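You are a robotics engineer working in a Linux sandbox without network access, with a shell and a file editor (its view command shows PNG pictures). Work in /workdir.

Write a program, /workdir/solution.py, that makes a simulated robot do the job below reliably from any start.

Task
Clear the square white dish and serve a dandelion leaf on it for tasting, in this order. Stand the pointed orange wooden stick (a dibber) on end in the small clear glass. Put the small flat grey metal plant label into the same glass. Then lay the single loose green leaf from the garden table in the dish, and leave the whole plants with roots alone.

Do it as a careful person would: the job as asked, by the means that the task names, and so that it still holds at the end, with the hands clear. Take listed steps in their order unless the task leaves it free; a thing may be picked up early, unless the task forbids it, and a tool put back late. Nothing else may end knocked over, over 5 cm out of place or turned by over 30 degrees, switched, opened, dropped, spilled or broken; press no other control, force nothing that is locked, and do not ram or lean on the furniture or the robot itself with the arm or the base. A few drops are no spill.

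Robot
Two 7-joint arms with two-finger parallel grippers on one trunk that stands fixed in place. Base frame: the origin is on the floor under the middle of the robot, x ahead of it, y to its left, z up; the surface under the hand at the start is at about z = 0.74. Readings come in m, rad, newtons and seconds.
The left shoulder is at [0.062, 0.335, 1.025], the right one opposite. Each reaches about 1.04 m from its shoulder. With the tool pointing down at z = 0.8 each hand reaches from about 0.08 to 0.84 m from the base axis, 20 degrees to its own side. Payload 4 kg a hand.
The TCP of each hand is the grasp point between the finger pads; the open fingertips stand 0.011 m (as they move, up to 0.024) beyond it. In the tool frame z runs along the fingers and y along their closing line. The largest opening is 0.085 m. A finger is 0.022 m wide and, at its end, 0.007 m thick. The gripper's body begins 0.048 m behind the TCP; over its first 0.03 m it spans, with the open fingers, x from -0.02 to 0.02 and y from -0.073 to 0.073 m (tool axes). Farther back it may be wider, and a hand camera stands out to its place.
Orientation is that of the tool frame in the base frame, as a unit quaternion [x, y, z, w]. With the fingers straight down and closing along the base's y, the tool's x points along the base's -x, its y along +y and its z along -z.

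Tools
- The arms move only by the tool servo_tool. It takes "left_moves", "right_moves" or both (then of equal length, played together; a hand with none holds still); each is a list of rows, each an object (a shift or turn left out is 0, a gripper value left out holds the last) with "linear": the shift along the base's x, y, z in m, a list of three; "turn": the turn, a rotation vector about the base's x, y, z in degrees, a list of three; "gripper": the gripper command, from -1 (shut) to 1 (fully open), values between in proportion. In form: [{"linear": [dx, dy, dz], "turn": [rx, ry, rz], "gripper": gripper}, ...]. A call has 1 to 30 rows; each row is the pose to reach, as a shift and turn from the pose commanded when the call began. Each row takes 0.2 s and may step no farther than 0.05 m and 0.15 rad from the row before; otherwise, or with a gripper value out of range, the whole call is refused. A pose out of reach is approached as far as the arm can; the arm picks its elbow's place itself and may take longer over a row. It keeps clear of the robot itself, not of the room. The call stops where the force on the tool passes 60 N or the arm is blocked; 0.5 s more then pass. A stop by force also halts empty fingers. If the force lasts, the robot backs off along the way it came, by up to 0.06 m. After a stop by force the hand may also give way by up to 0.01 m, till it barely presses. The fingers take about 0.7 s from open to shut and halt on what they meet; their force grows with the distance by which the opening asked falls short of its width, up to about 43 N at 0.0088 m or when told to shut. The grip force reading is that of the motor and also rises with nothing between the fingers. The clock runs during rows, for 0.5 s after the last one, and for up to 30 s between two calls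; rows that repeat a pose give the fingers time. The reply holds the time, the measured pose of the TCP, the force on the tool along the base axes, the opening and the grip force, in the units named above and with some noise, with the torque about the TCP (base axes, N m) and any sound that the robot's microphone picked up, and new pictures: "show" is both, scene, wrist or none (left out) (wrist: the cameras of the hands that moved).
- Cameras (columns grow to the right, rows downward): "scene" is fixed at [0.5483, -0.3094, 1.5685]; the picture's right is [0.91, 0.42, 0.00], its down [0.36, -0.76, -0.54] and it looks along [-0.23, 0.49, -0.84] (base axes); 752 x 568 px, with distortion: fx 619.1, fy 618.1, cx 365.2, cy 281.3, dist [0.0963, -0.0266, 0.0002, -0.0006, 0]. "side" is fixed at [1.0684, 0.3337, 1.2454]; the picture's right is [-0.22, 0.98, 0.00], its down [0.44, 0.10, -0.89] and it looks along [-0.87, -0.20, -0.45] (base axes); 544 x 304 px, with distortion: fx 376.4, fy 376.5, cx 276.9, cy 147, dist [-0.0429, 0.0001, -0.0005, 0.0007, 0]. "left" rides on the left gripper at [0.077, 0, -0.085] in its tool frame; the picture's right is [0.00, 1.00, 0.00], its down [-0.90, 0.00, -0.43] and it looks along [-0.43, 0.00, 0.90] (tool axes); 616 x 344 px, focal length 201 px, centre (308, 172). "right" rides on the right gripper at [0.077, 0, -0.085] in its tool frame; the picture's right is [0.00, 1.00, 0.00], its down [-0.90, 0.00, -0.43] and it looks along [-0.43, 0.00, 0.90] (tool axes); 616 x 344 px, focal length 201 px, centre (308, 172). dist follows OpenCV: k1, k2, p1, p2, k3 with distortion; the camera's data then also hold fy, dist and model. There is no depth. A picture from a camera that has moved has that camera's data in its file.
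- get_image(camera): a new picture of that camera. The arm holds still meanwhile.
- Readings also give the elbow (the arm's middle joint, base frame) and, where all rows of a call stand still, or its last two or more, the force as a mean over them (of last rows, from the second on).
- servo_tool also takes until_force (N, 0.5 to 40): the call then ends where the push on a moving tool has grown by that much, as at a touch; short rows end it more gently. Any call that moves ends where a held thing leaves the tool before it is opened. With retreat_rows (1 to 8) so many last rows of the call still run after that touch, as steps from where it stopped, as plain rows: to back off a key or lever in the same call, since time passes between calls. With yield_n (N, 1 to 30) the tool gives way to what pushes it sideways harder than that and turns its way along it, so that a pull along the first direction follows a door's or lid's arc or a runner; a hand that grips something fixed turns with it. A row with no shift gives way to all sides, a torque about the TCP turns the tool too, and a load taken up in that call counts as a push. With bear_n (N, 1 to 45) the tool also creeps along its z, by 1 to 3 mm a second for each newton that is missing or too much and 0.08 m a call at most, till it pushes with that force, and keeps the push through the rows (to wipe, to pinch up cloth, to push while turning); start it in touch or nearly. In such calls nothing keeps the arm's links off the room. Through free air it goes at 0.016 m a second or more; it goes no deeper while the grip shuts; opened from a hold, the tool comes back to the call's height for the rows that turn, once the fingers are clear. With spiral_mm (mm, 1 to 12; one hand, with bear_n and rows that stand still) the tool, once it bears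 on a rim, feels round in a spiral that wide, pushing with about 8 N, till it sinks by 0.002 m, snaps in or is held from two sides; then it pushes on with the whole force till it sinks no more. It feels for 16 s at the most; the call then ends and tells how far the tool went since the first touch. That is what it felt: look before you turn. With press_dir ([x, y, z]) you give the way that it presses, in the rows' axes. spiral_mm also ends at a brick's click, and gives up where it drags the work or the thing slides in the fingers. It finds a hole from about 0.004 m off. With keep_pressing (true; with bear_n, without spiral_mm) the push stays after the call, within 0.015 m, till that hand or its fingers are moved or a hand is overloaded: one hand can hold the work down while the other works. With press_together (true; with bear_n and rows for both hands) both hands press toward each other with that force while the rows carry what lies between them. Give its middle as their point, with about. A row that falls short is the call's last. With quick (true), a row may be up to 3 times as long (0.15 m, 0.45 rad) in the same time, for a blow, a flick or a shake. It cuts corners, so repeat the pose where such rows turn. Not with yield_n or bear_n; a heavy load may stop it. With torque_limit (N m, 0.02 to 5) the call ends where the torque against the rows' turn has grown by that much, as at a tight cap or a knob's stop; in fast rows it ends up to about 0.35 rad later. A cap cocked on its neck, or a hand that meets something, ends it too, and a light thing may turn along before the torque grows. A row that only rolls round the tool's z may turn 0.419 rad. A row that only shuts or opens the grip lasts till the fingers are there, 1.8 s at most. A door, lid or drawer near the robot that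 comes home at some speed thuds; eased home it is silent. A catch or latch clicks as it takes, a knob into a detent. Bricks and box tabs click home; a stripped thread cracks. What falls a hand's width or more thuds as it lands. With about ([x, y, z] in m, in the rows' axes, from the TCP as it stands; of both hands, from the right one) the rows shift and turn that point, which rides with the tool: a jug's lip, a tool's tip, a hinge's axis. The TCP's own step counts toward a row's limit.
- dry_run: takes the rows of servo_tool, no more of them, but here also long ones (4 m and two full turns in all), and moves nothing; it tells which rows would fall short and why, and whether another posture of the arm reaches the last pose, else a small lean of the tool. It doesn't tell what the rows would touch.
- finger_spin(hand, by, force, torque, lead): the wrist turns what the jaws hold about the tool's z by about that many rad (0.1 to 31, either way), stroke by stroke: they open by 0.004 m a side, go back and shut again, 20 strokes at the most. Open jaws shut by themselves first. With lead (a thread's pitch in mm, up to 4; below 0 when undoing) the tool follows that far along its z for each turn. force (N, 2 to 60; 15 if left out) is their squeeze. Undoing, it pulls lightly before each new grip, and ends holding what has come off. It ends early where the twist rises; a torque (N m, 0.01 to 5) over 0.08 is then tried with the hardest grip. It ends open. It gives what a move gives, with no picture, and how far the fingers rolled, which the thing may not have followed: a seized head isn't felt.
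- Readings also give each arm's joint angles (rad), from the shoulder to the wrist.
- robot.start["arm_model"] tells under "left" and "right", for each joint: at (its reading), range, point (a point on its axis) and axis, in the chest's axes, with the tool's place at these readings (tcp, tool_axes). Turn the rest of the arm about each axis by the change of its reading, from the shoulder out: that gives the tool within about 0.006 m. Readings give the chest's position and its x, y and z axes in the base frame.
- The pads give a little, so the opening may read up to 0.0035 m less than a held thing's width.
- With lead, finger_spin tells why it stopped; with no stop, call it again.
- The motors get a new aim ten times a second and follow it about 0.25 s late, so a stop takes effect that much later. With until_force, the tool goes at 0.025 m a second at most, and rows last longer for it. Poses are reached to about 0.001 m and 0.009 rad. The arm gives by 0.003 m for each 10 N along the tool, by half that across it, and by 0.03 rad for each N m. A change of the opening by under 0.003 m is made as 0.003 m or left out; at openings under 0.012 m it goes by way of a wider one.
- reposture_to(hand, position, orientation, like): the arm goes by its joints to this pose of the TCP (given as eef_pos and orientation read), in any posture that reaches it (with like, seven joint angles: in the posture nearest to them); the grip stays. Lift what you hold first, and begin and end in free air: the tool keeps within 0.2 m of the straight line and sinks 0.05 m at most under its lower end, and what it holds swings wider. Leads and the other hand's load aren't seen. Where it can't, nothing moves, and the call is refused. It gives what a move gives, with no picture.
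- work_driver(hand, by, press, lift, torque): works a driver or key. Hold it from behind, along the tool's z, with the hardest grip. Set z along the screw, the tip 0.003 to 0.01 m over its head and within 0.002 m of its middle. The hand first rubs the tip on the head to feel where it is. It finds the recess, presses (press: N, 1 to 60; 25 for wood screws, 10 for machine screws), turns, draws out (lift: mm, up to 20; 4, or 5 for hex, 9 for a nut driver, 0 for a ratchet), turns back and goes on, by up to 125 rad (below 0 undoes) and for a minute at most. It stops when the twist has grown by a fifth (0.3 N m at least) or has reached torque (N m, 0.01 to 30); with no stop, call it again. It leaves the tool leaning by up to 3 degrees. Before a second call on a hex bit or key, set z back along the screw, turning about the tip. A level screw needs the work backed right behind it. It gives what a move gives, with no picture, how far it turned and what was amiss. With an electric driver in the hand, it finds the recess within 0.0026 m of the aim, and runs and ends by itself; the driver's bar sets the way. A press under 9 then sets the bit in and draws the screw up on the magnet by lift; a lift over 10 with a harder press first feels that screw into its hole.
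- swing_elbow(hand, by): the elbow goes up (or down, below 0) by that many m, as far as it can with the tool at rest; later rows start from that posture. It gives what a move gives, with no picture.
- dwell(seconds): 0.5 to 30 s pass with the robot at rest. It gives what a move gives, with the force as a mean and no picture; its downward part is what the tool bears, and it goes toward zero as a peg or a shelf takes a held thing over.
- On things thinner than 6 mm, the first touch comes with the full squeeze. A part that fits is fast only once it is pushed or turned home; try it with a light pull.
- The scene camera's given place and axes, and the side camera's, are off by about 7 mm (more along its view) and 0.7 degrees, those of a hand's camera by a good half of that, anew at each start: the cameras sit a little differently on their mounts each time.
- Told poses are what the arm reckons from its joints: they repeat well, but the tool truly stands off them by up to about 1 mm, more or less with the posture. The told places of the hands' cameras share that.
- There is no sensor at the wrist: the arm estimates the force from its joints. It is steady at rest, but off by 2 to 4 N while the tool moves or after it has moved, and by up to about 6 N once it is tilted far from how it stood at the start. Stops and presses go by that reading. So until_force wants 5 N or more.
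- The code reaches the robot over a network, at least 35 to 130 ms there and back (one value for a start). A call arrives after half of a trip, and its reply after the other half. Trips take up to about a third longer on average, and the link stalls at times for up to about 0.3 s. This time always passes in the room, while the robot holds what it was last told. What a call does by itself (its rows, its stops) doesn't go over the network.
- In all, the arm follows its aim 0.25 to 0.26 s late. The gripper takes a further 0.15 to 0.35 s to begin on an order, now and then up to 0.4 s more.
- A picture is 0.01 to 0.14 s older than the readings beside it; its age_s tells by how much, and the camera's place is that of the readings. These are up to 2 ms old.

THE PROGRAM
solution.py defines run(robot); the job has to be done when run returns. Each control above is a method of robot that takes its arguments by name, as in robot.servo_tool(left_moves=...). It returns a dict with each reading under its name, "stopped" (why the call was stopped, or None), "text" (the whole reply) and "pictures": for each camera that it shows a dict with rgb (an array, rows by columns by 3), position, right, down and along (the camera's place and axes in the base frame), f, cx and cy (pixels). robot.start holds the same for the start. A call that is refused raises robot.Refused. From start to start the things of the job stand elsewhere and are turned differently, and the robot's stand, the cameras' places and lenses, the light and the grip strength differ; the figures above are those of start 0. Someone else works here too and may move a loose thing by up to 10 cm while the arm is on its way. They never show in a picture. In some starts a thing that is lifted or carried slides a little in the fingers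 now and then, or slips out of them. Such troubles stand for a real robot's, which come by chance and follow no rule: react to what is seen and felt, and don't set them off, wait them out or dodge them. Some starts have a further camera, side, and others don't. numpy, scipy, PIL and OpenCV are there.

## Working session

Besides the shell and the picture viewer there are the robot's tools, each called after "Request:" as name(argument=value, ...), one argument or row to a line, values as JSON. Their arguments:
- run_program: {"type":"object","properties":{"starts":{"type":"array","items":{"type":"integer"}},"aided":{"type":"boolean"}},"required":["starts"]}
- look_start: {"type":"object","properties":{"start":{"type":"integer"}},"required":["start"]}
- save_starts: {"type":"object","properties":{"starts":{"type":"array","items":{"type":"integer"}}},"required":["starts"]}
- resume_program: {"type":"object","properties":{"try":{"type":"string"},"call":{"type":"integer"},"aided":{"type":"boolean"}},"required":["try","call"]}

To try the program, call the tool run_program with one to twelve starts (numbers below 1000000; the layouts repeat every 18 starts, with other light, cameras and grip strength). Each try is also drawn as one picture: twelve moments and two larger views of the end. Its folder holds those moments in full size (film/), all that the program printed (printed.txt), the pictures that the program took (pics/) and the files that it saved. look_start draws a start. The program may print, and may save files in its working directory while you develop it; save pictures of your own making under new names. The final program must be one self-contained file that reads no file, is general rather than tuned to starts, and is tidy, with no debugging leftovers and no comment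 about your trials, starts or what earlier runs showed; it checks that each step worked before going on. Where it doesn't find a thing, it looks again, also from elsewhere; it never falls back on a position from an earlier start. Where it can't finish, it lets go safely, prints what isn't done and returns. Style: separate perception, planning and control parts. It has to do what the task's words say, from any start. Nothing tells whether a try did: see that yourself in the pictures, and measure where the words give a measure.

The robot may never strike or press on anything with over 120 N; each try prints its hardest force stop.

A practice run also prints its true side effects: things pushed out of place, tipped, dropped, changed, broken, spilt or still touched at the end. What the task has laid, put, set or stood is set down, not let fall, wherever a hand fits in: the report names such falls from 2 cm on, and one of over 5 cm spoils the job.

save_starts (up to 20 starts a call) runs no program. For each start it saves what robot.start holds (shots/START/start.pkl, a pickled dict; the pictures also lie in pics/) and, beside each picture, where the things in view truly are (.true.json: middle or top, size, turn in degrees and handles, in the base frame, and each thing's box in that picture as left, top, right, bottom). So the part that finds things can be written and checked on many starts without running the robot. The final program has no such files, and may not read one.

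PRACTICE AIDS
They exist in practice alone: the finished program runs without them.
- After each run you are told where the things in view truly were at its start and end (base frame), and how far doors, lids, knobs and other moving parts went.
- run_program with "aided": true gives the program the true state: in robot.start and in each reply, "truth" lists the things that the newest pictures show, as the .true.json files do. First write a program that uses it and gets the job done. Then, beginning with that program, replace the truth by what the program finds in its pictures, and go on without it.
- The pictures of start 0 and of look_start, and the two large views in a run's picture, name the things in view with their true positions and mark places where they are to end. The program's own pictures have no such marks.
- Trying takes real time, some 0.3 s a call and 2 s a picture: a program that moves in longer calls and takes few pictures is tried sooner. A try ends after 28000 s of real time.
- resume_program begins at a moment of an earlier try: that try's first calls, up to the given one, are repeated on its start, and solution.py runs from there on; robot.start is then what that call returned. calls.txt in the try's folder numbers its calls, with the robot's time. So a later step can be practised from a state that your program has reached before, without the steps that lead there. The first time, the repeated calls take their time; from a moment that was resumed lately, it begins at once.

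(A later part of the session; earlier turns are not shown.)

```bash
cd /workdir; cat src/a1_geom.py src/a2_things.py src/c_plan.py
```

```text
"""Clear the dish (dibber, then label, into the glass) and serve the loose leaf on it.

The left hand does the job and its camera does the looking.  Parts: geometry, perception,
planning, control, and the job itself.  Lengths are in metres, angles in degrees.
"""
import contextlib
import copy
import functools
import itertools
import math
from dataclasses import dataclass

import cv2
import numpy as np
from scipy import ndimage, optimize
from scipy.spatial.transform import Rotation

# ======================================================================================
# Geometry
# ======================================================================================

UP = np.array([0.0, 0.0, 1.0])


def unit(v):
    v = np.asarray(v, float)
    return v / np.maximum(np.linalg.norm(v, axis=-1, keepdims=True), 1e-12)


def direction(yaw, elevation=0.0):
    a, e = math.radians(yaw), math.radians(elevation)
    return np.array([math.cos(a) * math.cos(e), math.sin(a) * math.cos(e), math.sin(e)])


def yaw_of(v):
    return math.degrees(math.atan2(v[1], v[0]))


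def elevation_of(v):
    return math.degrees(math.atan2(v[2], math.hypot(v[0], v[1])))


def wrap(angle, period=360.0):
    return (angle + period / 2) % period - period / 2


def turn(axis, angle):
    return Rotation.from_rotvec(unit(axis) * math.radians(angle)).as_matrix()


def turn_onto(a, b):
    """The smallest rotation that takes direction a to direction b."""
    return Rotation.align_vectors([b], [a])[0].as_matrix()


def at_height(p, z):
    return np.array([p[0], p[1], z], float)


def flat_distance(a, b):
    return math.hypot(a[0] - b[0], a[1] - b[1])


def tool(heading, tilt=0.0):
    """Tool axes with the camera looking toward `heading`; `tilt` points the fingers that way."""
    return turn(UP, heading) @ turn([0, 1, 0], 180.0 - tilt)


@dataclass
class Pose:
    pos: np.ndarray
    rot: np.ndarray

    def to_base(self, points):
        return np.asarray(points) @ self.rot.T + self.pos

    def to_tool(self, points):
        return (np.asarray(points) - self.pos) @ self.rot

    def shifted(self, shift):
        return Pose(self.pos + shift, self.rot)

    def backed(self, distance):
        return self.shifted(-distance * self.rot[:, 2])

    def near(self, other, distance, angle):
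        swing = Rotation.from_matrix(self.rot @ other.rot.T).magnitude()
        return np.linalg.norm(self.pos - other.pos) < distance and swing < math.radians(angle)

    def heading(self, near=180.0):
        """The tool's twist about the vertical, counted in the turn that lies nearest to `near`."""
        q = Rotation.from_matrix(self.rot @ tool(0).T).as_quat()
        return near + wrap(2 * math.degrees(math.atan2(q[2], q[3])) - near)


def placing(rot, tool_point, target):
    """The pose with axes `rot` that puts a point given in the tool frame at `target`."""
    return Pose(np.asarray(target, float) - rot @ np.asarray(tool_point, float), rot)


def interpolate(poses, heading, step, turn_step):
    """Poses along a path, at most a step apart, without the first.

    `heading` is that of the first pose as the wrist is wound; larger turns go by way of the
    heading 180, which is the middle of the wrist's range.
    """
    out = []
    for a, b in zip(poses, poses[1:]):
        goal = b.heading(near=heading)
        if abs(goal - heading) > 10 and abs(goal - 180) > 180:
            goal = b.heading()
        leans = [Rotation.from_matrix(tool(h).T @ p.rot).as_rotvec() for h, p in ((heading, a), (goal, b))]
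        sweep = abs(goal - heading) + math.degrees(np.linalg.norm(leans[1] - leans[0]))
        count = max(1, math.ceil(np.linalg.norm(b.pos - a.pos) / step), math.ceil(sweep / turn_step))
        for t in np.arange(1, count + 1) / count:
            lean = Rotation.from_rotvec(leans[0] + t * (leans[1] - leans[0])).as_matrix()
            out.append(Pose(a.pos + t * (b.pos - a.pos), tool(heading + t * (goal - heading)) @ lean))
        heading = goal
    return out


# ---- The things, with their sizes; heights count from the table ----

TABLE, TABLE_RADIUS = 0.74, 0.70
DISH_HALF, DISH_CORNER, DISH_RIM, DISH_FLOOR = 0.0625, 0.018, 0.016, 0.0057
GLASS_RADIUS, GLASS_RIM, GLASS_FLOOR = 0.027, 0.058, 0.009
DIBBER_LENGTH = 0.127
DIBBER_PROFILE = 0.001 * np.array([[0, 2, 4, 8, 14, 22, 30, 40, 50, 55, 60, 80, 100, 118, 124, 127],
                                   [0, 4.7, 6.2, 7.8, 8.8, 9.2, 9, 7.7, 6.3, 7.7, 7.2, 6.8, 5.6, 4.3, 2.8, 0]])
DIBBER_BALANCE = -0.010   # its centre of gravity lies toward the handle
LABEL_LENGTH, LABEL_WIDTH = 0.058, 0.010
LEAF_LENGTH = 0.137
LEAF_GRIP = 0.044    # how far from its middle, toward the stem's end, the leaf is held


def dibber_radius(offset):
    """The dibber's radius at a distance from its middle toward its tip."""
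    return np.interp(offset + DIBBER_LENGTH / 2, *DIBBER_PROFILE)


@dataclass
class Rod:
    """A long thing: its middle and its direction (for dibber and leaf, toward the tip)."""
    centre: np.ndarray
    axis: np.ndarray

    def at(self, offset):
        return self.centre + np.multiply.outer(offset, self.axis)

    def into(self, pose):
        return Rod(pose.to_tool(self.centre), self.axis @ pose.rot)

    def out_of(self, pose):
        return Rod(pose.to_base(self.centre), pose.rot @ self.axis)

    def reversed(self):
        return Rod(self.centre, -self.axis)


def centred(held):
    """A thing in the tool frame once the pads have closed on it."""
    return Rod(held.centre * [1, 0, 1], unit(held.axis * [1, 0, 1]))


def carried(pose, before, after):
    """The pose that goes along with a thing as it shifts, turns about the vertical and tips."""
    swing = turn(UP, yaw_of(after.axis) - yaw_of(before.axis))
    swing = turn_onto(swing @ before.axis, after.axis) @ swing
    return Pose(after.centre + swing @ (pose.pos - before.centre), swing @ pose.rot)


@dataclass
class Dish:
    centre: np.ndarray   # on the table
    yaw: float

    def outside(self, points):
        """How far points lie beyond the rim, seen from above; negative inside."""
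        local = np.abs((np.asarray(points) - self.centre) @ turn(UP, self.yaw))[..., :2]
        local -= DISH_HALF - DISH_CORNER
        return np.linalg.norm(np.maximum(local, 0), axis=-1) + np.minimum(local.max(-1), 0) - DISH_CORNER

    def surface(self, points):
        """The height of the dish, or else of the table, under the points."""
        return self.centre[2] + np.interp(self.outside(points), [-0.0095, -0.004, -0.001, 0.0],
                                          [DISH_FLOOR, DISH_RIM, DISH_RIM, 0.0])


@dataclass
class Column:
    """An upright round thing."""
    centre: np.ndarray   # on the table
    radius: float
    height: float

    def covers(self, points, margin=0.0):
        return np.linalg.norm(points[..., :2] - self.centre[:2], axis=-1) < self.radius + margin

    def distance(self, points, hollow=False):
        local = points - self.centre
        out = np.hypot(local[..., 0], local[..., 1]) - self.radius
        out, above = (np.abs(out) - 0.001 if hollow else out), local[..., 2] - self.height
        return np.hypot(np.maximum(out, 0), np.maximum(above, 0)) + np.minimum(np.maximum(out, above), 0)


# ======================================================================================
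# Planning
# ======================================================================================

HUB = np.array([0.42, 0.15, 0.0])   # the middle of the area that the hand works in
DIBBER_OPENING, LABEL_OPENING, LEAF_OPENING = 0.026, 0.015, 0.030


@functools.lru_cache(maxsize=None)
def hand_points(width, fingers_only=False):
    """Points on the hand's surface in the tool frame, densest on the fingers."""
    points = []
    for box in gripper_boxes(width) + WRIST_BOXES:
        finger = box[2][1] > 0
        if finger or not fingers_only:
            pitch = 0.005 if finger else 0.015
            axes = [np.linspace(low, high, math.ceil((high - low) / pitch) + 1) for low, high in box]
            lattice = np.stack(np.meshgrid(*axes, indexing="ij"), -1)
            skin = np.ones(lattice.shape[:3], bool)
            skin[1:-1, 1:-1, 1:-1] = False
            points.append(lattice[skin])
    return np.vstack(points)


def rod_points(rod, length):
    return rod.at(np.linspace(-0.5, 0.5, 21) * length)


@dataclass
class World:
    """What is known of the table top."""
    obstacles: list
    top: Column = None
    dish: Dish = None
    glass: Column = None
    standing: Rod = None   # the dibber, once it is in the glass

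    def room(self, points):
        """The least distance of the points from the things that stand on the table."""
        gaps = [column.distance(points).min() for column in self.obstacles]
        if self.glass:
            gaps.append(self.glass.distance(points, hollow=True).min())
        if self.standing:
            along = np.clip((points - self.standing.centre) @ self.standing.axis, -0.058, 0.058)
            gaps.append((np.linalg.norm(points - self.standing.at(along), axis=-1) - dibber_radius(along)).min())
        return min(gaps, default=1.0)

    def headroom(self, points):
        """The least height of the points above dish and table."""
        return (points[..., 2] - (self.dish.surface(points) if self.dish else TABLE)).min()

    def hand_room(self, poses, width):
        return min(self.room(pose.to_base(hand_points(width))) for pose in poses)


@dataclass
class Grasp:
    hover: Pose   # from here the hand goes straight in
    pose: Pose
    thing: Rod


def awkwardness(pose):
    """A small cost for headings near the ends of the wrist's range."""
    return max(abs(pose.heading() - 180) - 120, 0) / 60


def ranked(options):
    """The plans of (merit, plan) pairs, best first."""
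    return [plan for _, plan in sorted(options, key=lambda option: -option[0])]


def routes(world, start, heading, goal, body):
    """Clear paths for the body (points in the tool frame): up, across and down, the lowest first."""
    for detour in (False, True):
        for lift in (0.0, 0.02, 0.04, 0.06, 0.09, 0.12, 0.16):
            z = max(start.pos[2], goal.pos[2]) + lift
            path = [Pose(at_height(start.pos, z), start.rot), Pose(at_height(goal.pos, z), goal.rot)]
            if detour:
                path.insert(1, Pose(at_height(HUB, z), tool(180)))
            swept = np.vstack([pose.to_base(body) for pose in interpolate(path, heading, 0.02, 10)])
            if world.room(swept) > 0.018 and swept[:, 2].min() > TABLE + 0.035:
                yield path + [goal]


def viewpoints(world, point, heading, distance, slant, body):
    """Poses from which the camera sees the point, from about `heading` and `slant` off the vertical."""
    for further, swing in itertools.product((0, 0.04, 0.09), (0, -30, 30, -60, 60, -100, 100, 180)):
        for tilt in (slant - 15, slant + 3):
            lens = point - (distance + further) * direction(heading + swing, slant - 90)
            pose = placing(tool(heading + swing, tilt), LENS, lens)
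            if awkwardness(pose) < 0.6 and world.room(pose.to_base(body)) > 0.025:
                yield pose


def dibber_grasps(world, dibber, offsets=(0.016, 0.022, 0.028, 0.034, 0.039), tilts=(-32, -22, -12)):
    """Grasps of the shaft, with the camera on the handle's side, as deep as the ground allows."""
    options = []
    fingers = np.vstack([hand_points(DIBBER_OPENING, True), hand_points(0.015, True)])
    for offset, tilt, roll in itertools.product(offsets, tilts, range(-24, 25, 8)):
        rot = turn(dibber.axis, roll) @ tool(yaw_of(dibber.axis), tilt + elevation_of(dibber.axis))
        pose = placing(rot, [0, 0, FINGER_TIP - 0.008], dibber.at(offset))
        lacking = max(0.0005 - world.headroom(pose.to_base(fingers)), 0.0)
        pose = pose.shifted(lacking * UP)
        bite = dibber.at(offset)[2] - pose.to_base(low_edge(tilt))[2]
        room = world.hand_room([pose, pose.backed(0.03), pose.shifted(0.04 * UP)], DIBBER_OPENING)
        if bite > 0.0033 and room > 0.002:
            cost = 0.3 * abs(offset - np.mean(offsets)) + 4e-4 * abs(tilt - tilts[0]) + 1e-4 * abs(roll) + lacking
            options.append((min(room, 0.012) - cost, Grasp(pose.backed(0.05), pose, dibber)))
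    return ranked(options)


def dibber_holds(world, dibber):
    """Grasps anywhere along the dibber, good enough to move it to a better place."""
    return dibber_grasps(world, dibber, np.arange(-0.052, 0.053, 0.013), (0, -20, 20, 35))


def dibber_perches(world, grasp):
    """Ways to lay the grasped dibber across the dish's rim, where its shaft is free."""
    options = []
    for side, swing, out in itertools.product(range(4), (0, -20, 20), (0.035, 0.050)):
        yaw = world.dish.yaw + 90 * side + swing
        perch = resting_dibber(*(world.dish.centre + out * direction(yaw))[:2], yaw, world.dish)
        pose = carried(grasp.pose, grasp.thing, perch)
        lacking = max(0.001 - world.headroom(pose.to_base(hand_points(DIBBER_OPENING, True))), 0.002)
        poses = [pose.shifted(0.05 * UP), pose.shifted(lacking * UP)]
        if lacking < 0.01 and world.hand_room(poses, DIBBER_OPENING) > 0.005 and dibber_grasps(world, perch):
            options.append((-lacking - 1e-4 * abs(pose.heading() - grasp.pose.heading()), poses))
    return ranked(options)


def dibber_stand(world, held, heading):
    """Poses that stand the held dibber on its handle in the glass, at the side that it is to lean to.

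    They are: over the glass's middle, inside it, on its floor, and backed off after letting go.
    """
    rot = turn_onto(tool(heading, 50) @ held.axis, direction(heading, 81)) @ tool(heading, 50)
    middle = placing(rot, held.at(0.008 - DIBBER_LENGTH / 2), world.glass.centre + (GLASS_FLOOR + 0.008) * UP)
    stand = middle.shifted(0.007 * direction(heading))
    return [middle.shifted(0.075 * UP), middle.shifted(0.022 * UP), stand, stand.backed(0.05)]


def dibber_stands(world, held, present):
    """The ways to do that, preferring room for the hand, a lean away from the dish and little turning."""
    options = []
    for heading in range(15, 360, 15):
        poses = dibber_stand(world, held, heading)
        stand = poses[2]
        beside = World(world.obstacles).hand_room(poses[2:], 0.03)
        headroom = world.headroom(stand.to_base(hand_points(0.03)))
        if world.hand_room(poses[2:], 0.03) > 0.001 and beside > 0.008 and headroom > 0.015:
            away = min(flat_distance(stand.to_base(held.at(DIBBER_LENGTH / 2)), world.dish.centre), 0.26)
            cost = 1e-4 * abs(heading - present) + 0.02 * awkwardness(stand)
            options.append((min(beside, 0.03) + 0.4 * away - cost, poses))
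    return ranked(options)


def label_pinches(world, label):
    """Grasps that set the fingers' low corners on the ground on both sides of one end of the flat label."""
    options = []
    for rod in (label, label.reversed()):
        perches = label_perches(world, rod)
        for tilt, offset in itertools.product((-15, -11, -20), (0.020, 0.014, 0.008)):
            corner = at_height(rod.at(offset), label.centre[2] - 0.001)
            pose = placing(tool(yaw_of(rod.axis), tilt), low_edge(tilt), corner)
            room = world.hand_room([pose, pose.shifted(0.03 * UP)], LABEL_OPENING)
            if perches and room > 0.002 and world.headroom(pose.to_base(hand_points(LABEL_OPENING, True))) > -0.0005:
                cost = (2e-4 * abs(tilt + 15) + 0.3 * abs(offset - 0.02) + 0.01 * awkwardness(pose)
                        + 1e-4 * abs(wrap(yaw_of(perches[0].axis) - yaw_of(rod.axis))))
                options.append((min(room, 0.01) - cost, Grasp(pose.shifted(0.04 * UP), pose, rod)))
    return ranked(options)


def label_drags(world, label):
    """Ways to draw the label, under the shut fingers' low edge, to where it can be pinched."""
    options = []
    label = label if label.axis[2] > 0 else label.reversed()
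    points = rod_points(label, LABEL_LENGTH)
    offsets = (0.0, -0.012, 0.012) if label.axis[2] < 0.05 else (-0.02,)
    for yaw, distance in itertools.product(range(0, 360, 30), (0.016, 0.032)):
        shift = distance * direction(yaw)
        goal = resting_label(*(label.centre + shift)[:2], yaw_of(label.axis), world.dish)
        level = abs(goal.axis[2]) < 0.02 and abs(goal.centre[2] - points[0, 2]) < 0.003
        way = np.vstack([points + shift / 2, points + shift])
        if not (level and world.headroom(way) > -0.001 and world.room(way) > 0.005 and label_pinches(world, goal)):
            continue
        space = min(world.room(points + shift), np.abs(world.dish.outside(points + shift)).min(), 0.04)
        for offset, swing, tilt in itertools.product(offsets, range(0, 360, 45), (-15, 15, -32, 32)):
            press = placing(tool(yaw_of(label.axis) + swing, tilt), low_edge(tilt), label.at(offset))
            poses = [press.shifted(0.04 * UP), press, press.shifted(shift)]
            if world.headroom(press.to_base(hand_points(0.0, True))) > 0 and world.hand_room(poses, 0.0) > 0.003:
                cost = (0.3 * distance + 0.5 * abs(offset) + 1e-4 * abs(swing % 180 - 90) + 2e-4 * abs(tilt)
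                        + 0.01 * awkwardness(press))
                options.append((space - cost, poses))
    return ranked(options)


def label_perches(world, label):
    """Places across the dish's rim where the label's held end overhangs and can be gripped deeply."""
    options = []
    for side, aside in itertools.product(range(4), (-0.025, -0.012, 0.0, 0.012, 0.025)):
        yaw = world.dish.yaw + 90 * side
        x, y, _ = world.dish.centre + 0.0465 * direction(yaw) + aside * direction(yaw + 90)
        perch = resting_label(x, y, yaw, world.dish)
        room = world.hand_room([label_grasp(perch, -30, 0)], 0.02)
        if room > 0.004:
            cost = 0.1 * flat_distance(perch.centre, label.centre) + 2e-4 * abs(wrap(yaw - yaw_of(label.axis)))
            options.append((min(room, 0.015) - cost - 0.01 * awkwardness(label_grasp(perch, -30, 0)), perch))
    return ranked(options)


def label_grasp(label, tilt, roll, reach=0.023):
    rot = turn(label.axis, roll) @ tool(yaw_of(label.axis), tilt)
    return placing(rot, low_edge(tilt), label.at(reach) - 0.007 * UP)


def label_grasps(world, label):
    """Deep grasps of the label's raised end."""
    options = []
    label = label if label.axis[2] > 0 else label.reversed()
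    for tilt, roll, reach in itertools.product((-30, -22, -14, -38), (0, -10, 10), (0.023, 0.025, 0.027)):
        pose = label_grasp(label, tilt, roll, reach)
        room = world.hand_room([pose, pose.backed(0.025)], 0.02)
        headroom = world.headroom(pose.to_base(hand_points(0.02, True)))
        if room > 0.002 and headroom > -0.001:
            cost = 2e-4 * abs(tilt + 30) + 3e-4 * abs(roll) + 0.5 * (reach - 0.023)
            options.append((min(room, 0.01) + 2 * min(headroom, 0.001) - cost,
                            Grasp(pose.backed(0.04), pose, label)))
    return ranked(options)


def label_drops(world, held, present):
    """Ways to put the held label's free end as low into the glass as the fingers and the dibber allow.

    Each is a pose over the glass and a pose in which to let go.
    """
    options = []
    floor = world.glass.centre + GLASS_FLOOR * UP
    lean = yaw_of(world.standing.at(-0.01) - floor)
    edges = np.vstack([rod_points(held, LABEL_LENGTH) + [0, side, 0] for side in (-0.005, 0.005)])
    near = np.vstack([hand_points(LABEL_OPENING, True), edges])
    for swing, rise, back, share in itertools.product(range(-90, 91, 15), (70, 77, 84), (0.010, 0.014), (0.5, 1)):
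        heading = lean + swing
        rot = turn_onto(tool(heading, 25) @ held.axis, direction(heading, rise)) @ tool(heading, 25)
        foot = floor - back * direction(lean + share * swing)
        way = direction(heading + 180, 84)
        landing = world.room(placing(rot, held.at(-LABEL_LENGTH / 2), foot).to_base(edges))
        for height in np.arange(0.003, 0.032, 0.003):
            pose = placing(rot, held.at(-LABEL_LENGTH / 2), foot + height * UP)
            tight = world.room(np.vstack([pose.shifted(lift * way).to_base(near) for lift in (0, 0.02, 0.04)]))
            if tight > 0.002:
                poses = [pose.shifted(0.06 * way), pose]
                wide = World(world.obstacles).hand_room(poses, LABEL_OPENING)
                if wide > 0.008 and world.hand_room(poses, LABEL_OPENING) > 0.002:
                    merit = (3 * min(tight, 0.005) + 2 * min(landing, 0.003) + 0.3 * min(wide, 0.02) - 0.6 * height
                             - 2e-5 * abs(pose.heading() - present) - 0.005 * awkwardness(pose))
                    options.append((merit, poses))
                if tight > 0.005:
                    break
    return ranked(options)


def leaf_grasps(world, leaf):
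    """Pinches of the stem from above, with the camera over the blade."""
    options = []
    for offset, swing in itertools.product((0.0, 0.012, 0.025, 0.045), (0, -15, 15, -30, 30)):
        grip = leaf.at(offset - LEAF_GRIP)
        pose = placing(tool(yaw_of(-leaf.axis) + swing), [0, 0, FINGER_TIP], grip)
        pose = pose.backed(-world.headroom(pose.to_base(hand_points(LEAF_OPENING, True))))
        room = world.hand_room([pose, pose.shifted(0.04 * UP)], LEAF_OPENING)
        uneven = pose.pos[2] - FINGER_TIP - world.dish.surface(grip)
        if room > 0.003 and uneven < 0.002:
            options.append((min(room, 0.012) - 0.25 * offset - 2e-4 * abs(swing),
                            Grasp(pose.shifted(0.085 * UP), pose, leaf)))
    return ranked(options)


def leaf_lays(world, present):
    """Poses that bring the leaf down along a diagonal of the dish, leaning back to lift the drooping blade."""
    options = []
    for corner, tilt, back in itertools.product(range(4), (-22, -12, 0), (0.043, 0.035)):
        yaw = world.dish.yaw + 45 + 90 * corner
        grip = world.dish.centre + (DISH_FLOOR + 0.011) * UP + back * direction(yaw)
        pose = placing(tool(yaw, tilt), [0, 0, FINGER_TIP], grip)
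        room = world.hand_room([pose, pose.shifted(0.04 * UP)], 0.02)
        if room > 0.004:
            cost = 3e-4 * (tilt + 22) - 0.3 * back + 3e-5 * abs(pose.heading() - present) + 0.01 * awkwardness(pose)
            options.append((min(room, 0.02) - cost, [pose.shifted(0.07 * UP), pose]))
    return ranked(options)
```

```bash
cd /workdir; cat src/b1_camera.py src/b2_detect.py; cat src/z_dev.py
```

```text
# ---- The hand's shape, in the tool frame ----

FULL_OPENING = 0.085
FINGER_TIP = 0.024
LENS = np.array([0.077, 0.0, -0.085])


def low_edge(tilt):
    """The middle of the fingers' lowest edge when the tool is tilted."""
    return np.array([math.copysign(0.011, tilt), 0.0, FINGER_TIP])


def gripper_boxes(width):
    """Boxes (x, y and z ranges) that enclose the fingers and their links."""
    half = width / 2
    tip = FINGER_TIP - 0.013 * (max(width - 0.03, 0.0) / (FULL_OPENING - 0.03)) ** 2
    boxes = [((-0.011, 0.011), (half, half + 0.008), (tip - 0.004, tip)),
             ((-0.011, 0.011), (half, half + 0.013), (tip - 0.037, tip - 0.004)),
             ((-0.020, 0.020), (half, half + 0.026), (-0.075, tip - 0.040)),
             ((-0.022, 0.022), (0.0, 0.045), (-0.095, -0.054))]
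    outer = np.linspace(half + 0.030, max(0.067, half + 0.031), 6)
    back = np.linspace(tip - 0.037, -0.075, 7)
    boxes += [((-0.016, 0.016), (half, y), (low, high)) for y, high, low in zip(outer, back, back[1:])]
    return boxes + [(x, (-y[1], -y[0]), z) for x, y, z in boxes]


WRIST_BOXES = [((-0.057, -0.030), (-0.018, 0.018), (-0.120, -0.080)),
               ((0.065, 0.103), (-0.015, 0.015), (-0.118, -0.078)),
               ((0.038, 0.088), (-0.046, 0.046), (-0.165, -0.135)),
               ((-0.042, 0.042), (-0.042, 0.042), (-0.360, -0.095))]


# ======================================================================================
# Perception
# ======================================================================================

WOOD = np.array([135.0, 118.0, 106.0])   # pictures are balanced so that the table has this colour


@dataclass
class Calibration:
    """What the pictures tell about the hand camera's mount and its colours."""
    shift: np.ndarray
    twist: np.ndarray
    gains: np.ndarray


class View:
    """One picture of the hand camera together with the place it was taken from."""

    def __init__(self, picture, pose, width, calibration):
        self.picture, self.pose, self.width = picture, pose, width
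        self.raw = np.asarray(picture["rgb"], np.float32)
        self.focal = np.array([picture["f"], picture.get("fy", picture["f"])], float)
        self.centre = np.array([picture["cx"], picture["cy"]], float) - 0.5
        if picture.get("dist") is not None:
            matrix = np.vstack([np.c_[np.diag(self.focal), self.centre], UP])
            self.raw = cv2.undistort(self.raw, matrix, np.array(picture["dist"], float))
        self.calibrate(calibration)
        self.open = self.unhidden()

    def calibrate(self, calibration):
        p, rot = self.picture, self.pose.rot
        self.position = np.array(p["position"]) + rot @ calibration.shift
        self.axes = Rotation.from_rotvec(rot @ calibration.twist).apply([p["right"], p["down"], p["along"]])
        self.rgb = self.raw * calibration.gains.astype(np.float32)

    def project(self, points):
        local = (np.asarray(points) - self.position) @ self.axes.T
        return local[..., :2] / np.maximum(local[..., 2:], 1e-3) * self.focal + self.centre

    def unhidden(self):
        """1 where the picture shows the room, 0 where it shows the gripper."""
        mask = np.ones(self.raw.shape[:2], np.uint8)
        for box in gripper_boxes(self.width):
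            corners = self.project(self.pose.to_base(list(itertools.product(*box))))
            cv2.fillConvexPoly(mask, cv2.convexHull(corners.round().astype(np.int32)), 0)
        return cv2.erode(mask, np.ones((5, 5), np.uint8)).astype(np.float32)

    def sample(self, image, points):
        """The image's values at a 2-D array of points, and which of the points are in sight."""
        pixels = self.project(points).astype(np.float32)
        values = cv2.remap(image, pixels, None, cv2.INTER_LINEAR, borderMode=cv2.BORDER_REPLICATE)
        return values, cv2.remap(self.open, pixels, None, cv2.INTER_LINEAR) > 0.99


class Grid:
    """A level lattice of points; pictures are mapped onto it to be seen from straight above."""

    def __init__(self, centre, half, cell):
        self.cell = cell
        x, y = (c + cell * np.arange(-round(h / cell), round(h / cell) + 1)
                for c, h in zip(centre, np.broadcast_to(half, 2)))
        self.xy = np.stack(np.meshgrid(x, y, indexing="ij"), -1)

    def at(self, z):
        return np.dstack([self.xy, np.full(self.xy.shape[:2], z)])

    def blur(self, image, sigma):
        return cv2.GaussianBlur(image.astype(np.float32), (0, 0), sigma / self.cell)

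    def mean(self, views, feature, heights):
        """The mean of feature(rgb) over the views and heights, and how many views saw each cell."""
        total, count = 0.0, 0.0
        for view in views:
            image = feature(view.rgb).astype(np.float32)
            for z in heights:
                values, seen = view.sample(image, self.at(z))
                total, count = total + values * seen, count + seen
        return (total / np.maximum(count, 1)).astype(np.float32), count / len(heights)


WORK_AREA = Grid((0.55, 0.12), (0.37, 0.56), 0.002)


def grey(rgb):
    return rgb.mean(-1)


def calibrate(views, calibration):
    """Balance the colours, and correct the camera's mount until all views show one table top."""
    grid = Grid((0.55, 0.12), (0.25, 0.40), 0.002)
    points, colours = grid.at(TABLE), []
    for view in views:
        values, seen = view.sample(view.raw, points)
        colours.append(values[seen])
    gains = WOOD / np.median(np.concatenate(colours), 0)
    spread = np.array([0.005, 0.005, 0.01, 0.008, 0.008, 0.008])
    origin = np.r_[calibration.shift, calibration.twist]
    state = origin.copy()
    for blur in (0.008, 0.008, 0.006, 0.004, 0.004, 0.003, 0.003, 0.002, 0.002, 0.002, 0.002):
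        calibration = Calibration(state[:3], state[3:], gains)
        images, slopes, weights = [], [], []
        for view in views:
            view.calibrate(calibration)
            image, seen = view.sample(np.log(grey(view.rgb) + 20), points)
            images.append(grid.blur(image, blur) - grid.blur(image, 3 * blur))
            rays = points - view.position
            gx, gy = np.gradient(images[-1], grid.cell)
            normal = np.dstack([gx, gy, -(gx * rays[..., 0] + gy * rays[..., 1]) / rays[..., 2]])
            slopes.append(np.dstack([normal @ view.pose.rot, np.cross(rays, normal) @ view.pose.rot]))
            weights.append((grid.blur(seen, 2 * blur) > 0.95) * unit(rays)[..., 2] ** 4)
        information, pull = np.diag(spread ** -2.0), (origin - state) / spread ** 2
        for i, j in itertools.combinations(range(len(views)), 2):
            error = images[i] - images[j]
            noise = grid.blur(error ** 2, 0.012) + 1e-5
            mismatch = noise / (grid.blur(images[i] ** 2 + images[j] ** 2, 0.012) + 1e-5)
            weight = np.minimum(weights[i], weights[j]) * np.exp(-4 * mismatch) / noise * 0.01
            used = weight > 1e-3
            slope = (slopes[i] - slopes[j])[used]
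            information += (slope.T * weight[used]) @ slope
            pull += slope.T @ (weight * error)[used]
        state = state + np.linalg.solve(information, pull)
    calibration = Calibration(state[:3], state[3:], gains)
    for view in views:
        view.calibrate(calibration)
    return calibration


# ---- Colours ----

def tints(rgb):
    red, green, blue = np.moveaxis(np.log(rgb + 4), -1, 0)
    return red - green, green - blue, grey(rgb)


def colour_class(redness, yellowness, brightness):
    def mask(rgb):
        bounds = (redness, yellowness, brightness)
        return np.all([(v > low) & (v < high) for v, (low, high) in zip(tints(rgb), bounds)], 0)
    return mask


is_orange = colour_class((0.26, 0.60), (0.36, 1.1), (60, 255))
is_white = colour_class((-0.06, 0.09), (-0.12, 0.07), (165, 999))
is_wood = colour_class((0.095, 0.26), (0.02, 0.24), (45, 240))
is_leaf = colour_class((-0.70, -0.08), (0.28, 2.0), (55, 255))
is_twine = colour_class((-0.30, -0.02), (0.02, 0.30), (15, 110))
is_bowl = colour_class((0.18, 0.50), (0.28, 1.1), (50, 220))
is_pole = colour_class((0.33, 0.80), (0.10, 0.38), (25, 120))


def orangeness(rgb):
    return np.clip((rgb[..., 0] - rgb[..., 2] - 25) / 85, 0, 1) * (tints(rgb)[0] > 0.12)


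def whiteness(rgb):
    return np.clip((rgb.min(-1) - 100) / 110, 0, 1)


def label_likeness(rgb):
    redness, yellowness, brightness = tints(cv2.GaussianBlur(rgb, (0, 0), 0.7))
    too_dark, too_bright = np.log(105 / (brightness + 4)), np.log((brightness + 4) / 135)
    misses = [np.abs(redness - 0.03) / 0.045, yellowness / 0.04, too_dark / 0.3, too_bright / 0.12]
    return np.exp(-0.5 * (np.maximum(misses, 0) ** 2).sum(0))


def darkness(rgb):
    return -np.log(grey(rgb) + 20)


# ---- Searching and fitting ----

def match_shape(grid, image, outside, reach, yaws=(0.0,), border=0.012):
    """For each cell, how well the image shows a shape there (inside less border), and at what yaw.

    outside(along, across) is the distance from the shape's outline, negative within.
    """
    offsets = Grid((0, 0), reach + border, grid.cell).at(0.0)
    scores = []
    for yaw in yaws:
        distance = outside(offsets @ direction(yaw), offsets @ direction(yaw + 90))
        inner, outer = distance < 0, (distance > grid.cell) & (distance < border)
        kernel = (inner / inner.sum() - outer / outer.sum()).astype(np.float32)
        scores.append(cv2.filter2D(image, -1, kernel, borderType=cv2.BORDER_CONSTANT))
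    return np.max(scores, 0), np.asarray(yaws)[np.argmax(scores, 0)]


def bar(length, width):
    return lambda along, across: np.maximum(np.abs(along) - length / 2, np.abs(across) - width / 2)


def peak(score):
    return np.unravel_index(np.argmax(score), score.shape)


def fit_outline(views, feature, outline, starts, scale, gaps=(0.003, 0.0012)):
    """The parameters whose outline has the most feature just inside and the least just outside.

    outline(parameters, view) gives points and their outward normals.  Returns the parameters and the
    mean contrast.
    """
    images = [feature(view.rgb).astype(np.float32) for view in views]

    def contrast(parameters, gap):
        total, count, size = 0.0, 0, 0
        for view, image in zip(views, images):
            points, normals = outline(parameters, view)
            values, seen = view.sample(image, np.stack([points - gap * normals, points + gap * normals]))
            steps = (values[0] - values[1])[seen.all(0)]
            total, count, size = total + steps.sum(), count + len(steps), len(points)
        return total / max(count, 0.3 * size)

    best = max((np.array(start, float) for start in starts), key=lambda p: contrast(p, gaps[0]))
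    for gap in gaps:
        simplex = best + np.vstack([np.zeros(len(best)), np.diag(scale)]) * gap / gaps[0]
        best = optimize.minimize(lambda p: -contrast(p, gap) - contrast(p, 0.5 * gap), best, method="Nelder-Mead",
                                 options={"initial_simplex": simplex, "maxfev": 70 * len(best),
                                          "xatol": 1e-4, "fatol": 1e-4}).x
    return best, contrast(best, gaps[-1])


def steepest(views, point, count):
    """The views that see the point from nearest and most nearly straight above."""
    def rank(view):
        ray = view.position - point
        seen = view.sample(view.open, Grid(point[:2], 0.04, 0.02).at(point[2]))[1].mean()
        return seen ** 2 * unit(ray)[2] ** 4 / np.linalg.norm(ray)
    return sorted(views, key=rank, reverse=True)[:count]


# ---- The table ----

def find_table(views):
    """The round table top, from the part of its edge that faces the robot."""
    normals = np.array([direction(yaw) for yaw in range(130, 231, 2)])
    starts = itertools.product(np.arange(0.8, 1.11, 0.03), np.arange(-0.2, 0.21, 0.05))
    best, _ = fit_outline(views, is_wood, lambda p, _: (at_height(p, TABLE) + TABLE_RADIUS * normals, normals),
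                          starts, [0.02, 0.02], gaps=(0.04, 0.01))
    return Column(at_height(best, TABLE), TABLE_RADIUS, 0.0)


# ---- The dish ----

def dish_outline(parameters, _):
    x, y, yaw = parameters
    straight = DISH_HALF - DISH_CORNER
    points, normals = [], []
    for side in range(4):
        normal, along = direction(yaw + 90 * side), direction(yaw + 90 * side + 90)
        points.append(DISH_HALF * normal + np.outer(np.linspace(-straight, straight, 15), along))
        normals.append(np.tile(normal, (15, 1)))
    return np.vstack(points) + [x, y, TABLE + DISH_RIM], np.vstack(normals)


def find_dish(views, grid=WORK_AREA):
    image = grid.mean(views, is_white, [TABLE + DISH_RIM])[0]
    shape = Dish(np.zeros(3), 0.0)
    score, yaws = match_shape(grid, image, lambda a, b: shape.outside(np.dstack([a, b, 0 * a])), 0.085,
                              np.arange(0, 90, 7.5), border=0.02)
    score -= 2 * np.maximum(grid.blur(image, 0.07) - 0.45, 0)   # a white thing far larger than the dish
    cell = peak(score)
    if score[cell] < 0.45:
        return None
    near = steepest(views, at_height(grid.xy[cell], TABLE), 2)
    (x, y, yaw), contrast = fit_outline(near, whiteness, dish_outline, [[*grid.xy[cell], yaws[cell]]],
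                                        [0.004, 0.004, 4], gaps=(0.005, 0.002))
    return Dish(np.array([x, y, TABLE]), yaw) if contrast > 0.38 else None


# ---- The glass ----

def ring_scores(views, grid):
    """How much each cell looks like the middle of the glass's rim, a thin dark circle."""
    def shifted(image, offset):
        matrix = np.float32([[1, 0, -offset[1] / grid.cell], [0, 1, -offset[0] / grid.cell]])
        return cv2.warpAffine(image, matrix, image.shape[::-1])

    total, count = 0.0, 0.0
    for view in views:
        points = grid.at(TABLE + GLASS_RIM)
        image, seen = view.sample(darkness(view.rgb), points)
        image = grid.blur(image, 0.0007)
        steepness = unit(points - view.position)[..., 2] ** 6 if len(views) > 1 else 1
        weight = (ndimage.binary_erosion(seen, iterations=3) * steepness).astype(np.float32)
        for yaw in np.arange(0, 180, 11.25):
            radial = direction(yaw)
            ridge = image - np.maximum(shifted(image, 0.003 * radial), shifted(image, -0.003 * radial))
            ridge = np.maximum(shifted(ridge, 0.0006 * radial), shifted(ridge, -0.0006 * radial))
            ridge = np.clip(ridge / 0.08, 0, 1) * weight
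            for offset in (GLASS_RADIUS * radial, -GLASS_RADIUS * radial):
                total, count = total + shifted(ridge, offset), count + shifted(weight, offset)
    return total / (count + 6.0)


def glass_candidates(views, grid, others, count):
    """The likeliest places of the glass, each with its score, away from the other upright things."""
    score = ring_scores(views, grid)
    for column in others:
        score[column.covers(grid.xy, 0.015)] = 0
    found = []
    for _ in range(count):
        cell = peak(score)
        found.append((at_height(grid.xy[cell], TABLE), float(score[cell])))
        score[np.linalg.norm(grid.xy - grid.xy[cell], axis=-1) < 0.04] = 0
    return found


# ---- Things to keep clear of ----

def find_column(views, grid, free, mask, radius, wall, height, levels, threshold):
    """A round thing in the free cells whose outer `wall` is in the mask at the given levels."""
    image, seen = grid.mean(views, mask, [TABLE + z for z in levels])
    image = image[tuple(ndimage.distance_transform_edt(seen < 0.5, return_distances=False, return_indices=True))]
    score = free * match_shape(grid, image, lambda a, b: np.abs(np.hypot(a, b) - radius + wall / 2) - wall / 2,
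                               radius, border=0.02)[0]
    cell = peak(score)
    return Column(at_height(grid.xy[cell], TABLE), radius, height) if score[cell] > threshold else None


def find_pole(views, grid, free):
    """The parasol's pole stands where its red-brown strip begins, seen from each camera outward."""
    votes, points = 0.0, grid.at(TABLE)
    for view in views:
        mask = is_pole(view.rgb) * view.open
        away = unit((points - view.position) * [1, 1, 0])
        shaft = np.minimum(view.sample(mask, points)[0], view.sample(mask, points + 0.03 * away)[0])
        before, seen = view.sample(mask, points - 0.035 * away)
        votes = votes + free * grid.blur(shaft * (1 - before) * seen, 0.008)
    return Column(points[peak(votes)], 0.024, 1.5) if votes.max() > 0.15 else None


def find_obstacles(views, top, dish):
    grid = Grid((0.60, 0.12), (0.42, 0.62), 0.003)
    free = top.covers(grid.xy) & (dish is None or dish.outside(grid.at(0.0)) > 0.02)
    spool = find_column(views, grid, free, is_twine, 0.036, 0.036, 0.079, (0.04, 0.06, 0.077), 0.2)
    bowl = find_column(views, grid, free, is_bowl, 0.140, 0.140, 0.112, (0.11,), 0.3)
    ashtray = find_column(views, grid, free, whiteness, 0.040, 0.006, 0.027, (0.026,), 0.2)
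    return [column for column in (spool, bowl, ashtray, find_pole(views, grid, free)) if column]


def behind(view, points, column):
    """Which of the points on the table the view shows through or behind the column."""
    rays = (view.position - points) / (view.position - points)[..., 2:]
    heights = np.linspace(0, min(column.height, 0.12), 5)
    return np.min([column.distance(points + height * rays) for height in heights], 0) < 0.002


# ---- The dibber ----

def dibber_outline(rod, view):
    stations = np.r_[0.002, 0.005, np.arange(0.01, 0.122, 0.004)] - DIBBER_LENGTH / 2
    middles = rod.at(stations)
    across = unit(np.cross(rod.axis, middles - view.position))
    radii = dibber_radius(stations)[:, None]
    points, normals = [middles + radii * across, middles - radii * across], [across, -across]
    for sign, radius in ((-1, 0.008), (1, 0.0035)):
        ball = rod.at(sign * (DIBBER_LENGTH / 2 - radius))
        side = unit(np.cross(rod.axis, ball - view.position))
        out = sign * unit(np.cross(ball - view.position, side))
        fan = np.radians(np.linspace(-35, 35, 6))[:, None]
        normals.append(np.cos(fan) * out + np.sin(fan) * side)
        points.append(ball + radius * normals[-1])
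    return np.vstack(points), np.vstack(normals)


def fit_dibber(views, place, starts, scale):
    """Fit the dibber, which place(*parameters) puts somewhere; returns it and the contrast."""
    best, contrast = fit_outline(views, orangeness, lambda p, view: dibber_outline(place(*p), view), starts,
                                 scale, gaps=(0.004, 0.002, 0.0015))
    return place(*best), contrast


def resting(x, y, yaw, dish, length, thickness, balance=0.0):
    """A long thing as it lies at that place: on the table, in the dish or across its rim."""
    stations, slopes = np.linspace(-0.48, 0.48, 65) * length, np.linspace(-0.6, 0.6, 241)
    ground = dish.surface(np.array([x, y, 0.0]) + np.outer(stations, direction(yaw))) + thickness(stations)
    heights = (ground - np.outer(slopes, stations)).max(1)
    lowest = np.argmin(heights + balance * slopes + 1e-4 * np.abs(slopes))
    return Rod(np.array([x, y, heights[lowest]]), unit(direction(yaw) + slopes[lowest] * UP))


def resting_dibber(x, y, yaw, dish):
    return resting(x, y, yaw, dish, DIBBER_LENGTH, dibber_radius, DIBBER_BALANCE)


def find_lying_dibber(views, grid, dish):
    place = functools.partial(resting_dibber, dish=dish)
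    z = TABLE + 0.015
    image = grid.mean(views, is_orange, [z])[0]
    score, yaws = match_shape(grid, image, bar(DIBBER_LENGTH - 0.01, 0.014), 0.066, np.arange(0, 180, 7.5))
    score -= 3 * np.maximum(grid.blur(image, 0.03) - 0.22, 0)   # an orange thing far larger than the dibber
    cell = peak(score)
    if score[cell] < 0.3:
        return None
    near = steepest(views, at_height(grid.xy[cell], z), 2)
    fits = [fit_dibber(near, place, [[*grid.xy[cell], yaws[cell] + flip]], [0.004, 0.004, 4]) for flip in (0, 180)]
    rod, contrast = max(fits, key=lambda fit: fit[1])
    return rod if contrast > 0.3 else None


def leaning_starts(foot_radius, rim_radius, rise):
    """Feet and slopes of the ways in which a long thing can lean in the glass."""
    feet = [np.zeros(2)] + [foot_radius * direction(yaw)[:2] for yaw in range(0, 360, 45)]
    return [[*foot, *((rim_radius * direction(yaw)[:2] - foot) / rise)] for foot in feet for yaw in range(0, 360, 15)]


def find_standing_dibber(views, glass):
    def place(x, y, lean_x, lean_y):
        axis = unit([lean_x, lean_y, 1.0])
        return Rod(glass.centre + [x, y, GLASS_FLOOR + 0.008] + (DIBBER_LENGTH / 2 - 0.008) * axis, axis)

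    rod, contrast = fit_dibber(views, place, leaning_starts(0.011, 0.019, 0.041), [0.004, 0.004, 0.08, 0.08])
    return rod if contrast > 0.25 and flat_distance(rod.at(-0.055), glass.centre) < GLASS_RADIUS else None


# ---- The label ----

def label_outline(rod, across):
    sides = rod.at(np.linspace(-0.025, 0.025, 14))
    width = np.outer(np.linspace(-0.002, 0.002, 4), across)
    points = [sides + across * LABEL_WIDTH / 2, sides - across * LABEL_WIDTH / 2,
              rod.at(LABEL_LENGTH / 2) + width, rod.at(-LABEL_LENGTH / 2) + width]
    normals = np.repeat([across, -across, rod.axis, -rod.axis], [14, 14, 4, 4], 0)
    return np.vstack(points), normals


def resting_label(x, y, yaw, dish):
    return resting(x, y, yaw, dish, LABEL_LENGTH, lambda stations: 0.001)


def find_lying_label(view, grid, top, dish, others):
    z = TABLE + 0.005
    free = top.covers(grid.xy, -0.005) & ~np.any([behind(view, grid.at(TABLE), column) for column in others], 0)
    image = grid.mean([view], label_likeness, [z])[0] * free
    score, yaws = match_shape(grid, image, bar(LABEL_LENGTH - 0.004, LABEL_WIDTH - 0.002), 0.03,
                              np.arange(0, 180, 7.5), border=0.007)
    cell = peak(score)
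    if score[cell] < 0.15:
        return None
    best, contrast = fit_outline([view], label_likeness,
                                 lambda p, _: label_outline(resting_label(*p, dish), direction(p[2] + 90)),
                                 [[*grid.xy[cell], yaws[cell]]], [0.003, 0.003, 5], gaps=(0.003, 0.002))
    return resting_label(*best, dish) if contrast > 0.42 and flat_distance(best, grid.xy[cell]) < 0.012 else None


def news(view, earlier, point):
    """The view with all painted out that an earlier one from about the same place shows too, near the point."""
    corners = point + 0.05 * np.array([direction(yaw) for yaw in (0, 90, 180, 270)])
    warp = cv2.getPerspectiveTransform(*(v.project(corners).astype(np.float32) for v in (earlier, view)))
    old = cv2.warpPerspective(earlier.rgb, warp, view.open.shape[::-1])
    change = np.abs(cv2.GaussianBlur(np.log((view.rgb + 20) / (old + 20)), (0, 0), 1.0)).max(-1)
    painted = copy.copy(view)
    painted.rgb = np.where(change[..., None] > 0.09, view.rgb, WOOD.astype(np.float32))
    return painted


def label_in_glass(views, earlier, glass):
    """How clearly the views agree on a label that leans in the glass and is not in the earlier views."""
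    def outline(p, view):
        axis = unit([p[2], p[3], 1.0])
        rod = Rod(glass.centre + [p[0], p[1], GLASS_FLOOR] + LABEL_LENGTH / 2 * axis, axis)
        return label_outline(rod, 0.8 * unit(np.cross(axis, rod.centre - view.position)))

    views = [news(*pair, glass.centre + 0.02 * UP) for pair in zip(views, earlier)]
    return fit_outline(views, label_likeness, outline, leaning_starts(0.014, 0.023, 0.049),
                       [0.003, 0.003, 0.06, 0.06], gaps=(0.003,))[1]


# ---- The leaf ----

def leaf_shape(points, z):
    """The leaf that the points show, straightened out along its stem; None if the shape is no leaf."""
    axis, across = np.linalg.svd(points - points.mean(0), full_matrices=False)[2]
    along = (points - points.mean(0)) @ axis
    along = -along if along.max() > -along.min() else along   # the blade is broadest toward its tip
    if not 0.07 < np.ptp(along) < 0.15 or np.ptp(points @ across) > 0.06:
        return None
    station = max(along.max() - LEAF_LENGTH / 2 - LEAF_GRIP, along.min() + 0.004)
    grip = points[np.abs(along - station) <= np.abs(along - station).min() + 0.004].mean(0)
    ahead = points[(along > station) & (along < station + 0.06)].mean(0)
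    axis = unit(at_height(ahead - grip, 0.0))
    return Rod(at_height(grip, z) + LEAF_GRIP * axis, axis)


def find_leaf(views, grid):
    """The green shape that is as large as one leaf and lies by itself; a whole plant is far larger."""
    z = TABLE + 0.002
    image, seen = grid.mean(views, is_leaf, [z])
    green = cv2.morphologyEx((image > 0.4).astype(np.uint8), cv2.MORPH_OPEN, np.ones((2, 2), np.uint8)) > 0
    groups, count = ndimage.label(ndimage.distance_transform_edt(~green) * grid.cell < 0.012)
    unknown = seen < 0.5
    unknown[[0, -1], :] = unknown[:, [0, -1]] = True
    shapes = [grid.xy[green & (groups == index)] for index in range(1, count + 1) if not unknown[groups == index].any()]
    leaves = (leaf_shape(points, z) for points in sorted(shapes, key=len, reverse=True)
              if 0.0005 < len(points) * grid.cell ** 2 < 0.0032)
    return next(filter(None, leaves), None)


def leaf_in_fingers(view):
    window = Grid((0.026, 0.0), (0.010, 0.014), 0.001).at(FINGER_TIP)
    return view.sample(is_leaf(view.rgb).astype(np.float32), view.pose.to_base(window))[0].mean() > 0.08


def leaf_in_dish(view, dish):
    grid = Grid(dish.centre[:2], 0.11, 0.0015)
    green = grid.at(0.0)[grid.mean([view], is_leaf, [dish.centre[2] + 0.010])[0] > 0.4]
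    return len(green) * grid.cell ** 2 > 0.0007 and (dish.outside(green) < 0).mean() > 0.93


# ---------------- development harness ----------------
import pickle, builtins, time as _time, traceback
_LOG=[];_T={};_OUT=[];_NOW=[0.0,0]
def say(*a):
    _OUT.append('[%5.1f c%d] '%tuple(_NOW)+' '.join(map(str,a)))
def print(*a):
    say('!!',*a);builtins.print('[%.0f]'%_NOW[0],*[str(x)[:90] for x in a])
def _f(v,k=1000,n=1): return '('+','.join(('%.'+str(n)+'f')%(x*k) for x in v)+')'
class _Spy:
    def __init__(s,robot): s._r=robot;s.start=robot.start;s._note('start',{},robot.start)
    def _note(s,name,k,r):
        _LOG.append((name,k,r))
        if name!='start':_NOW[1]+=1
        _NOW[0]=r.get('time',_NOW[0])
        if r.get('pictures'):
            _T.clear()
            for t in r.get('truth') or []:
                if 'top' not in t:_T[t['name']]=t
        if name=='servo_tool' and 'left_moves' in k and ('until_force' in k or r['stopped'] or 'linear' not in k['left_moves'][0] and 'show' not in k):
            say('   servo',_f(r['left_eef_pos']),'w',r['left_width'],'gf',r['left_grip_force'],'F',r['left_contact_force'],(r['stopped'] or '')[:70])
        if name=='dry_run' and 'short' in r['text']: say('   dry',r['text'][:100])
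    def __getattr__(s,name):
        if name=='Refused':return s._r.Refused
        def call(**k):
            r=getattr(s._r,name)(**k);s._note(name,k,r);return r
        return call
def _rod(r): return r and _f(r.centre)+' yaw %.1f el %.1f'%(yaw_of(r.axis),elevation_of(r.axis))
def _tr(n):
    t=_T.get(n)
    return '| T '+_f(t['centre'],n=0)+' %s %s %s'%(t.get('yaw',''),t.get('tilt',''),t.get('top_z','')) if t else ''
def _dev(n,v,h,s):
    t=_T.get(n)
    if not t:return ''
    ax=h.out_of(v.pose).axis
    a=max((sg*direction(t['yaw'],e*t['tilt']) for sg in(1,-1) for e in(1,-1)),key=lambda a:a@ax)
    T=Rod(np.array(t['centre']),a).into(v.pose);e=T.at(s)-h.at(s)
    return 'true end %s mid %s ang %.0f'%(_f(e),_f(T.centre-h.centre),math.degrees(math.acos(min(1,a@ax))))+(' SLID' if np.linalg.norm(e)>0.005 else '')
def _watch(name,show):
    f=globals()[name]
    def g(*a,**k):
        t=_time.process_time();r=f(*a,**k);say(name,'%.1fs'%(_time.process_time()-t),show(r,*a));return r
    globals()[name]=g
_fo=fit_outline;_C=[0]
def fit_outline(*a,**k):
    r=_fo(*a,**k);_C[0]=round(float(r[1]),2);return r
DN,LN,FN,GN,SN='wooden dibber','zinc plant label','dandelion leaf','small glass','square dish'
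_watch('find_lying_dibber',lambda r,*a:f'{_rod(r)} c{_C[0]} {_tr(DN)}')
_watch('find_standing_dibber',lambda r,*a:f'{_rod(r)} c{_C[0]} {_tr(DN)}')
_watch('find_lying_label',lambda r,*a:f'{_rod(r)} c{_C[0]} {_tr(LN)}')
_watch('find_leaf',lambda r,*a:f'{_rod(r)} {_tr(FN)}')
_watch('find_dish',lambda r,*a:f'{r and _f(r.centre)} {r and round(r.yaw%90,1)} c{_C[0]} {_tr(SN)}')
_watch('find_obstacles',lambda r,*a:[_f(c.centre[:2],n=0) for c in r])
_watch('glass_candidates',lambda r,*a:f'{[(_f(c[:2]),round(s,2)) for c,s in r]} {_tr(GN)}')
for _n in ('label_in_glass','leaf_in_fingers','leaf_in_dish'): _watch(_n,lambda r,*a:f'{round(float(r),2)} {_tr(LN)}')
_watch('calibrate',lambda r,*a:f'{_f(r.shift)} {_f(r.twist,57.3,2)}')
for _n in ('dibber_grasps','dibber_stands','label_drags','label_grasps','label_drops','leaf_grasps','leaf_lays'):
    _watch(_n,lambda r,*a:len(r))
def _pose(p): return _f(p.pos)+' h%.0f z%s'%(p.heading(),_f(p.rot[:,2],1,2))
_ff=Job.approach
def _ff2(s,plans,what,width=None):
    a=_ff(s,plans,what,width);p=a[min(2 if len(a)==4 else 1,len(a)-1)]
    say('chose',what,_pose(p),'room %.1f'%(1000*s.world.hand_room([p],round(width or s.hand.width,3))));return a
Job.approach=_ff2
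def _inhand(s,tag):
    if s.load and len(s.load.points)==21 and s.robot.start.get('truth'):
        P=s.load.points;h=Rod(P[10],unit(P[20]-P[0]));L=np.linalg.norm(P[20]-P[0])
        say('inhand',tag,'dibber' if L>0.1 else 'label',_dev(DN if L>0.1 else LN,s.view() if tag=='rel' else s.last_view,h,-L/2))
_hg=Job.hover_over_glass
def _hg2(s,*a):
    r=_hg(s,*a);_inhand(s,'hover');return r
Job.hover_over_glass=_hg2
_rl=Job.release
def _rl2(s,w):
    _inhand(s,'rel');_rl(s,w)
Job.release=_rl2
_run=run
def run(robot):
    try: _run(_Spy(robot))
    except Exception:
        say(traceback.format_exc());raise
    finally:
        open('out.txt','w').write('\n'.join(_OUT)+'\n');pickle.dump(_LOG,open('log.pkl','wb'))
```

```bash
cd /workdir; ls runs | tail -30; ls runs/033_start113 runs/035_start117; cat runs/035_start117/printed.txt | head -30; cat o.sh; cat ed.py
```

```text
027_start122
027_start123
027_start125
028_start108
028_start110
028_start112
028_start115
028_start117
028_start118
028_start119
028_start120
028_start121
028_start124
029_start117
030_start109
030_start111
030_start113
030_start117
031_start109
031_start111
031_start116
031_start117
032_start112
032_start117
033_start111
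033_start113
034_start111
034_start113
035_start112
035_start117
runs/033_start113:
calls.txt
film
film.png
out.txt
pics
printed.txt
solution.py

runs/035_start117:
calls.txt
film
film.png
out.txt
pics
printed.txt
solution.py
a move was cut short: stopped in row 5 (left hand): the held thing left the tool; the commanded pose is now the measured one
the dibber is no longer where it was
the dibber is no longer where it was
# compact log: o.sh run [from_time] [to_time]
awk -F'[][ ]+' -v a=${2:-0} -v b=${3:-9999} '($2+0>=a && $2+0<=b) || $0 !~ /^\[/' /workdir/runs/$1/out.txt | grep -v "find_dish\|chose a viewpoint" | sed 's/stopped in row \([0-9]*\) (left hand): the force on the tool changed.*/TOUCH/; s/ [0-9.]*s / /' | cut -c1-170
import glob
def rep(old,new,count=1):
    hits=[f for f in glob.glob('/workdir/src/[a-ez]*.py') if old in open(f).read()]
    assert len(hits)==1,(hits,old[:70])
    s=open(hits[0]).read();assert count==0 or s.count(old)==count,(s.count(old),old[:70])
    open(hits[0],'w').write(s.replace(old,new))
def between(a,b,new):
    hits=[f for f in glob.glob('/workdir/src/[a-e]*.py') if a in open(f).read()]
    assert len(hits)==1,(hits,a)
    s=open(hits[0]).read();i=s.index(a);j=s.index(b,i+1) if b else len(s)
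    open(hits[0],'w').write(s[:i]+new+s[j:])
```

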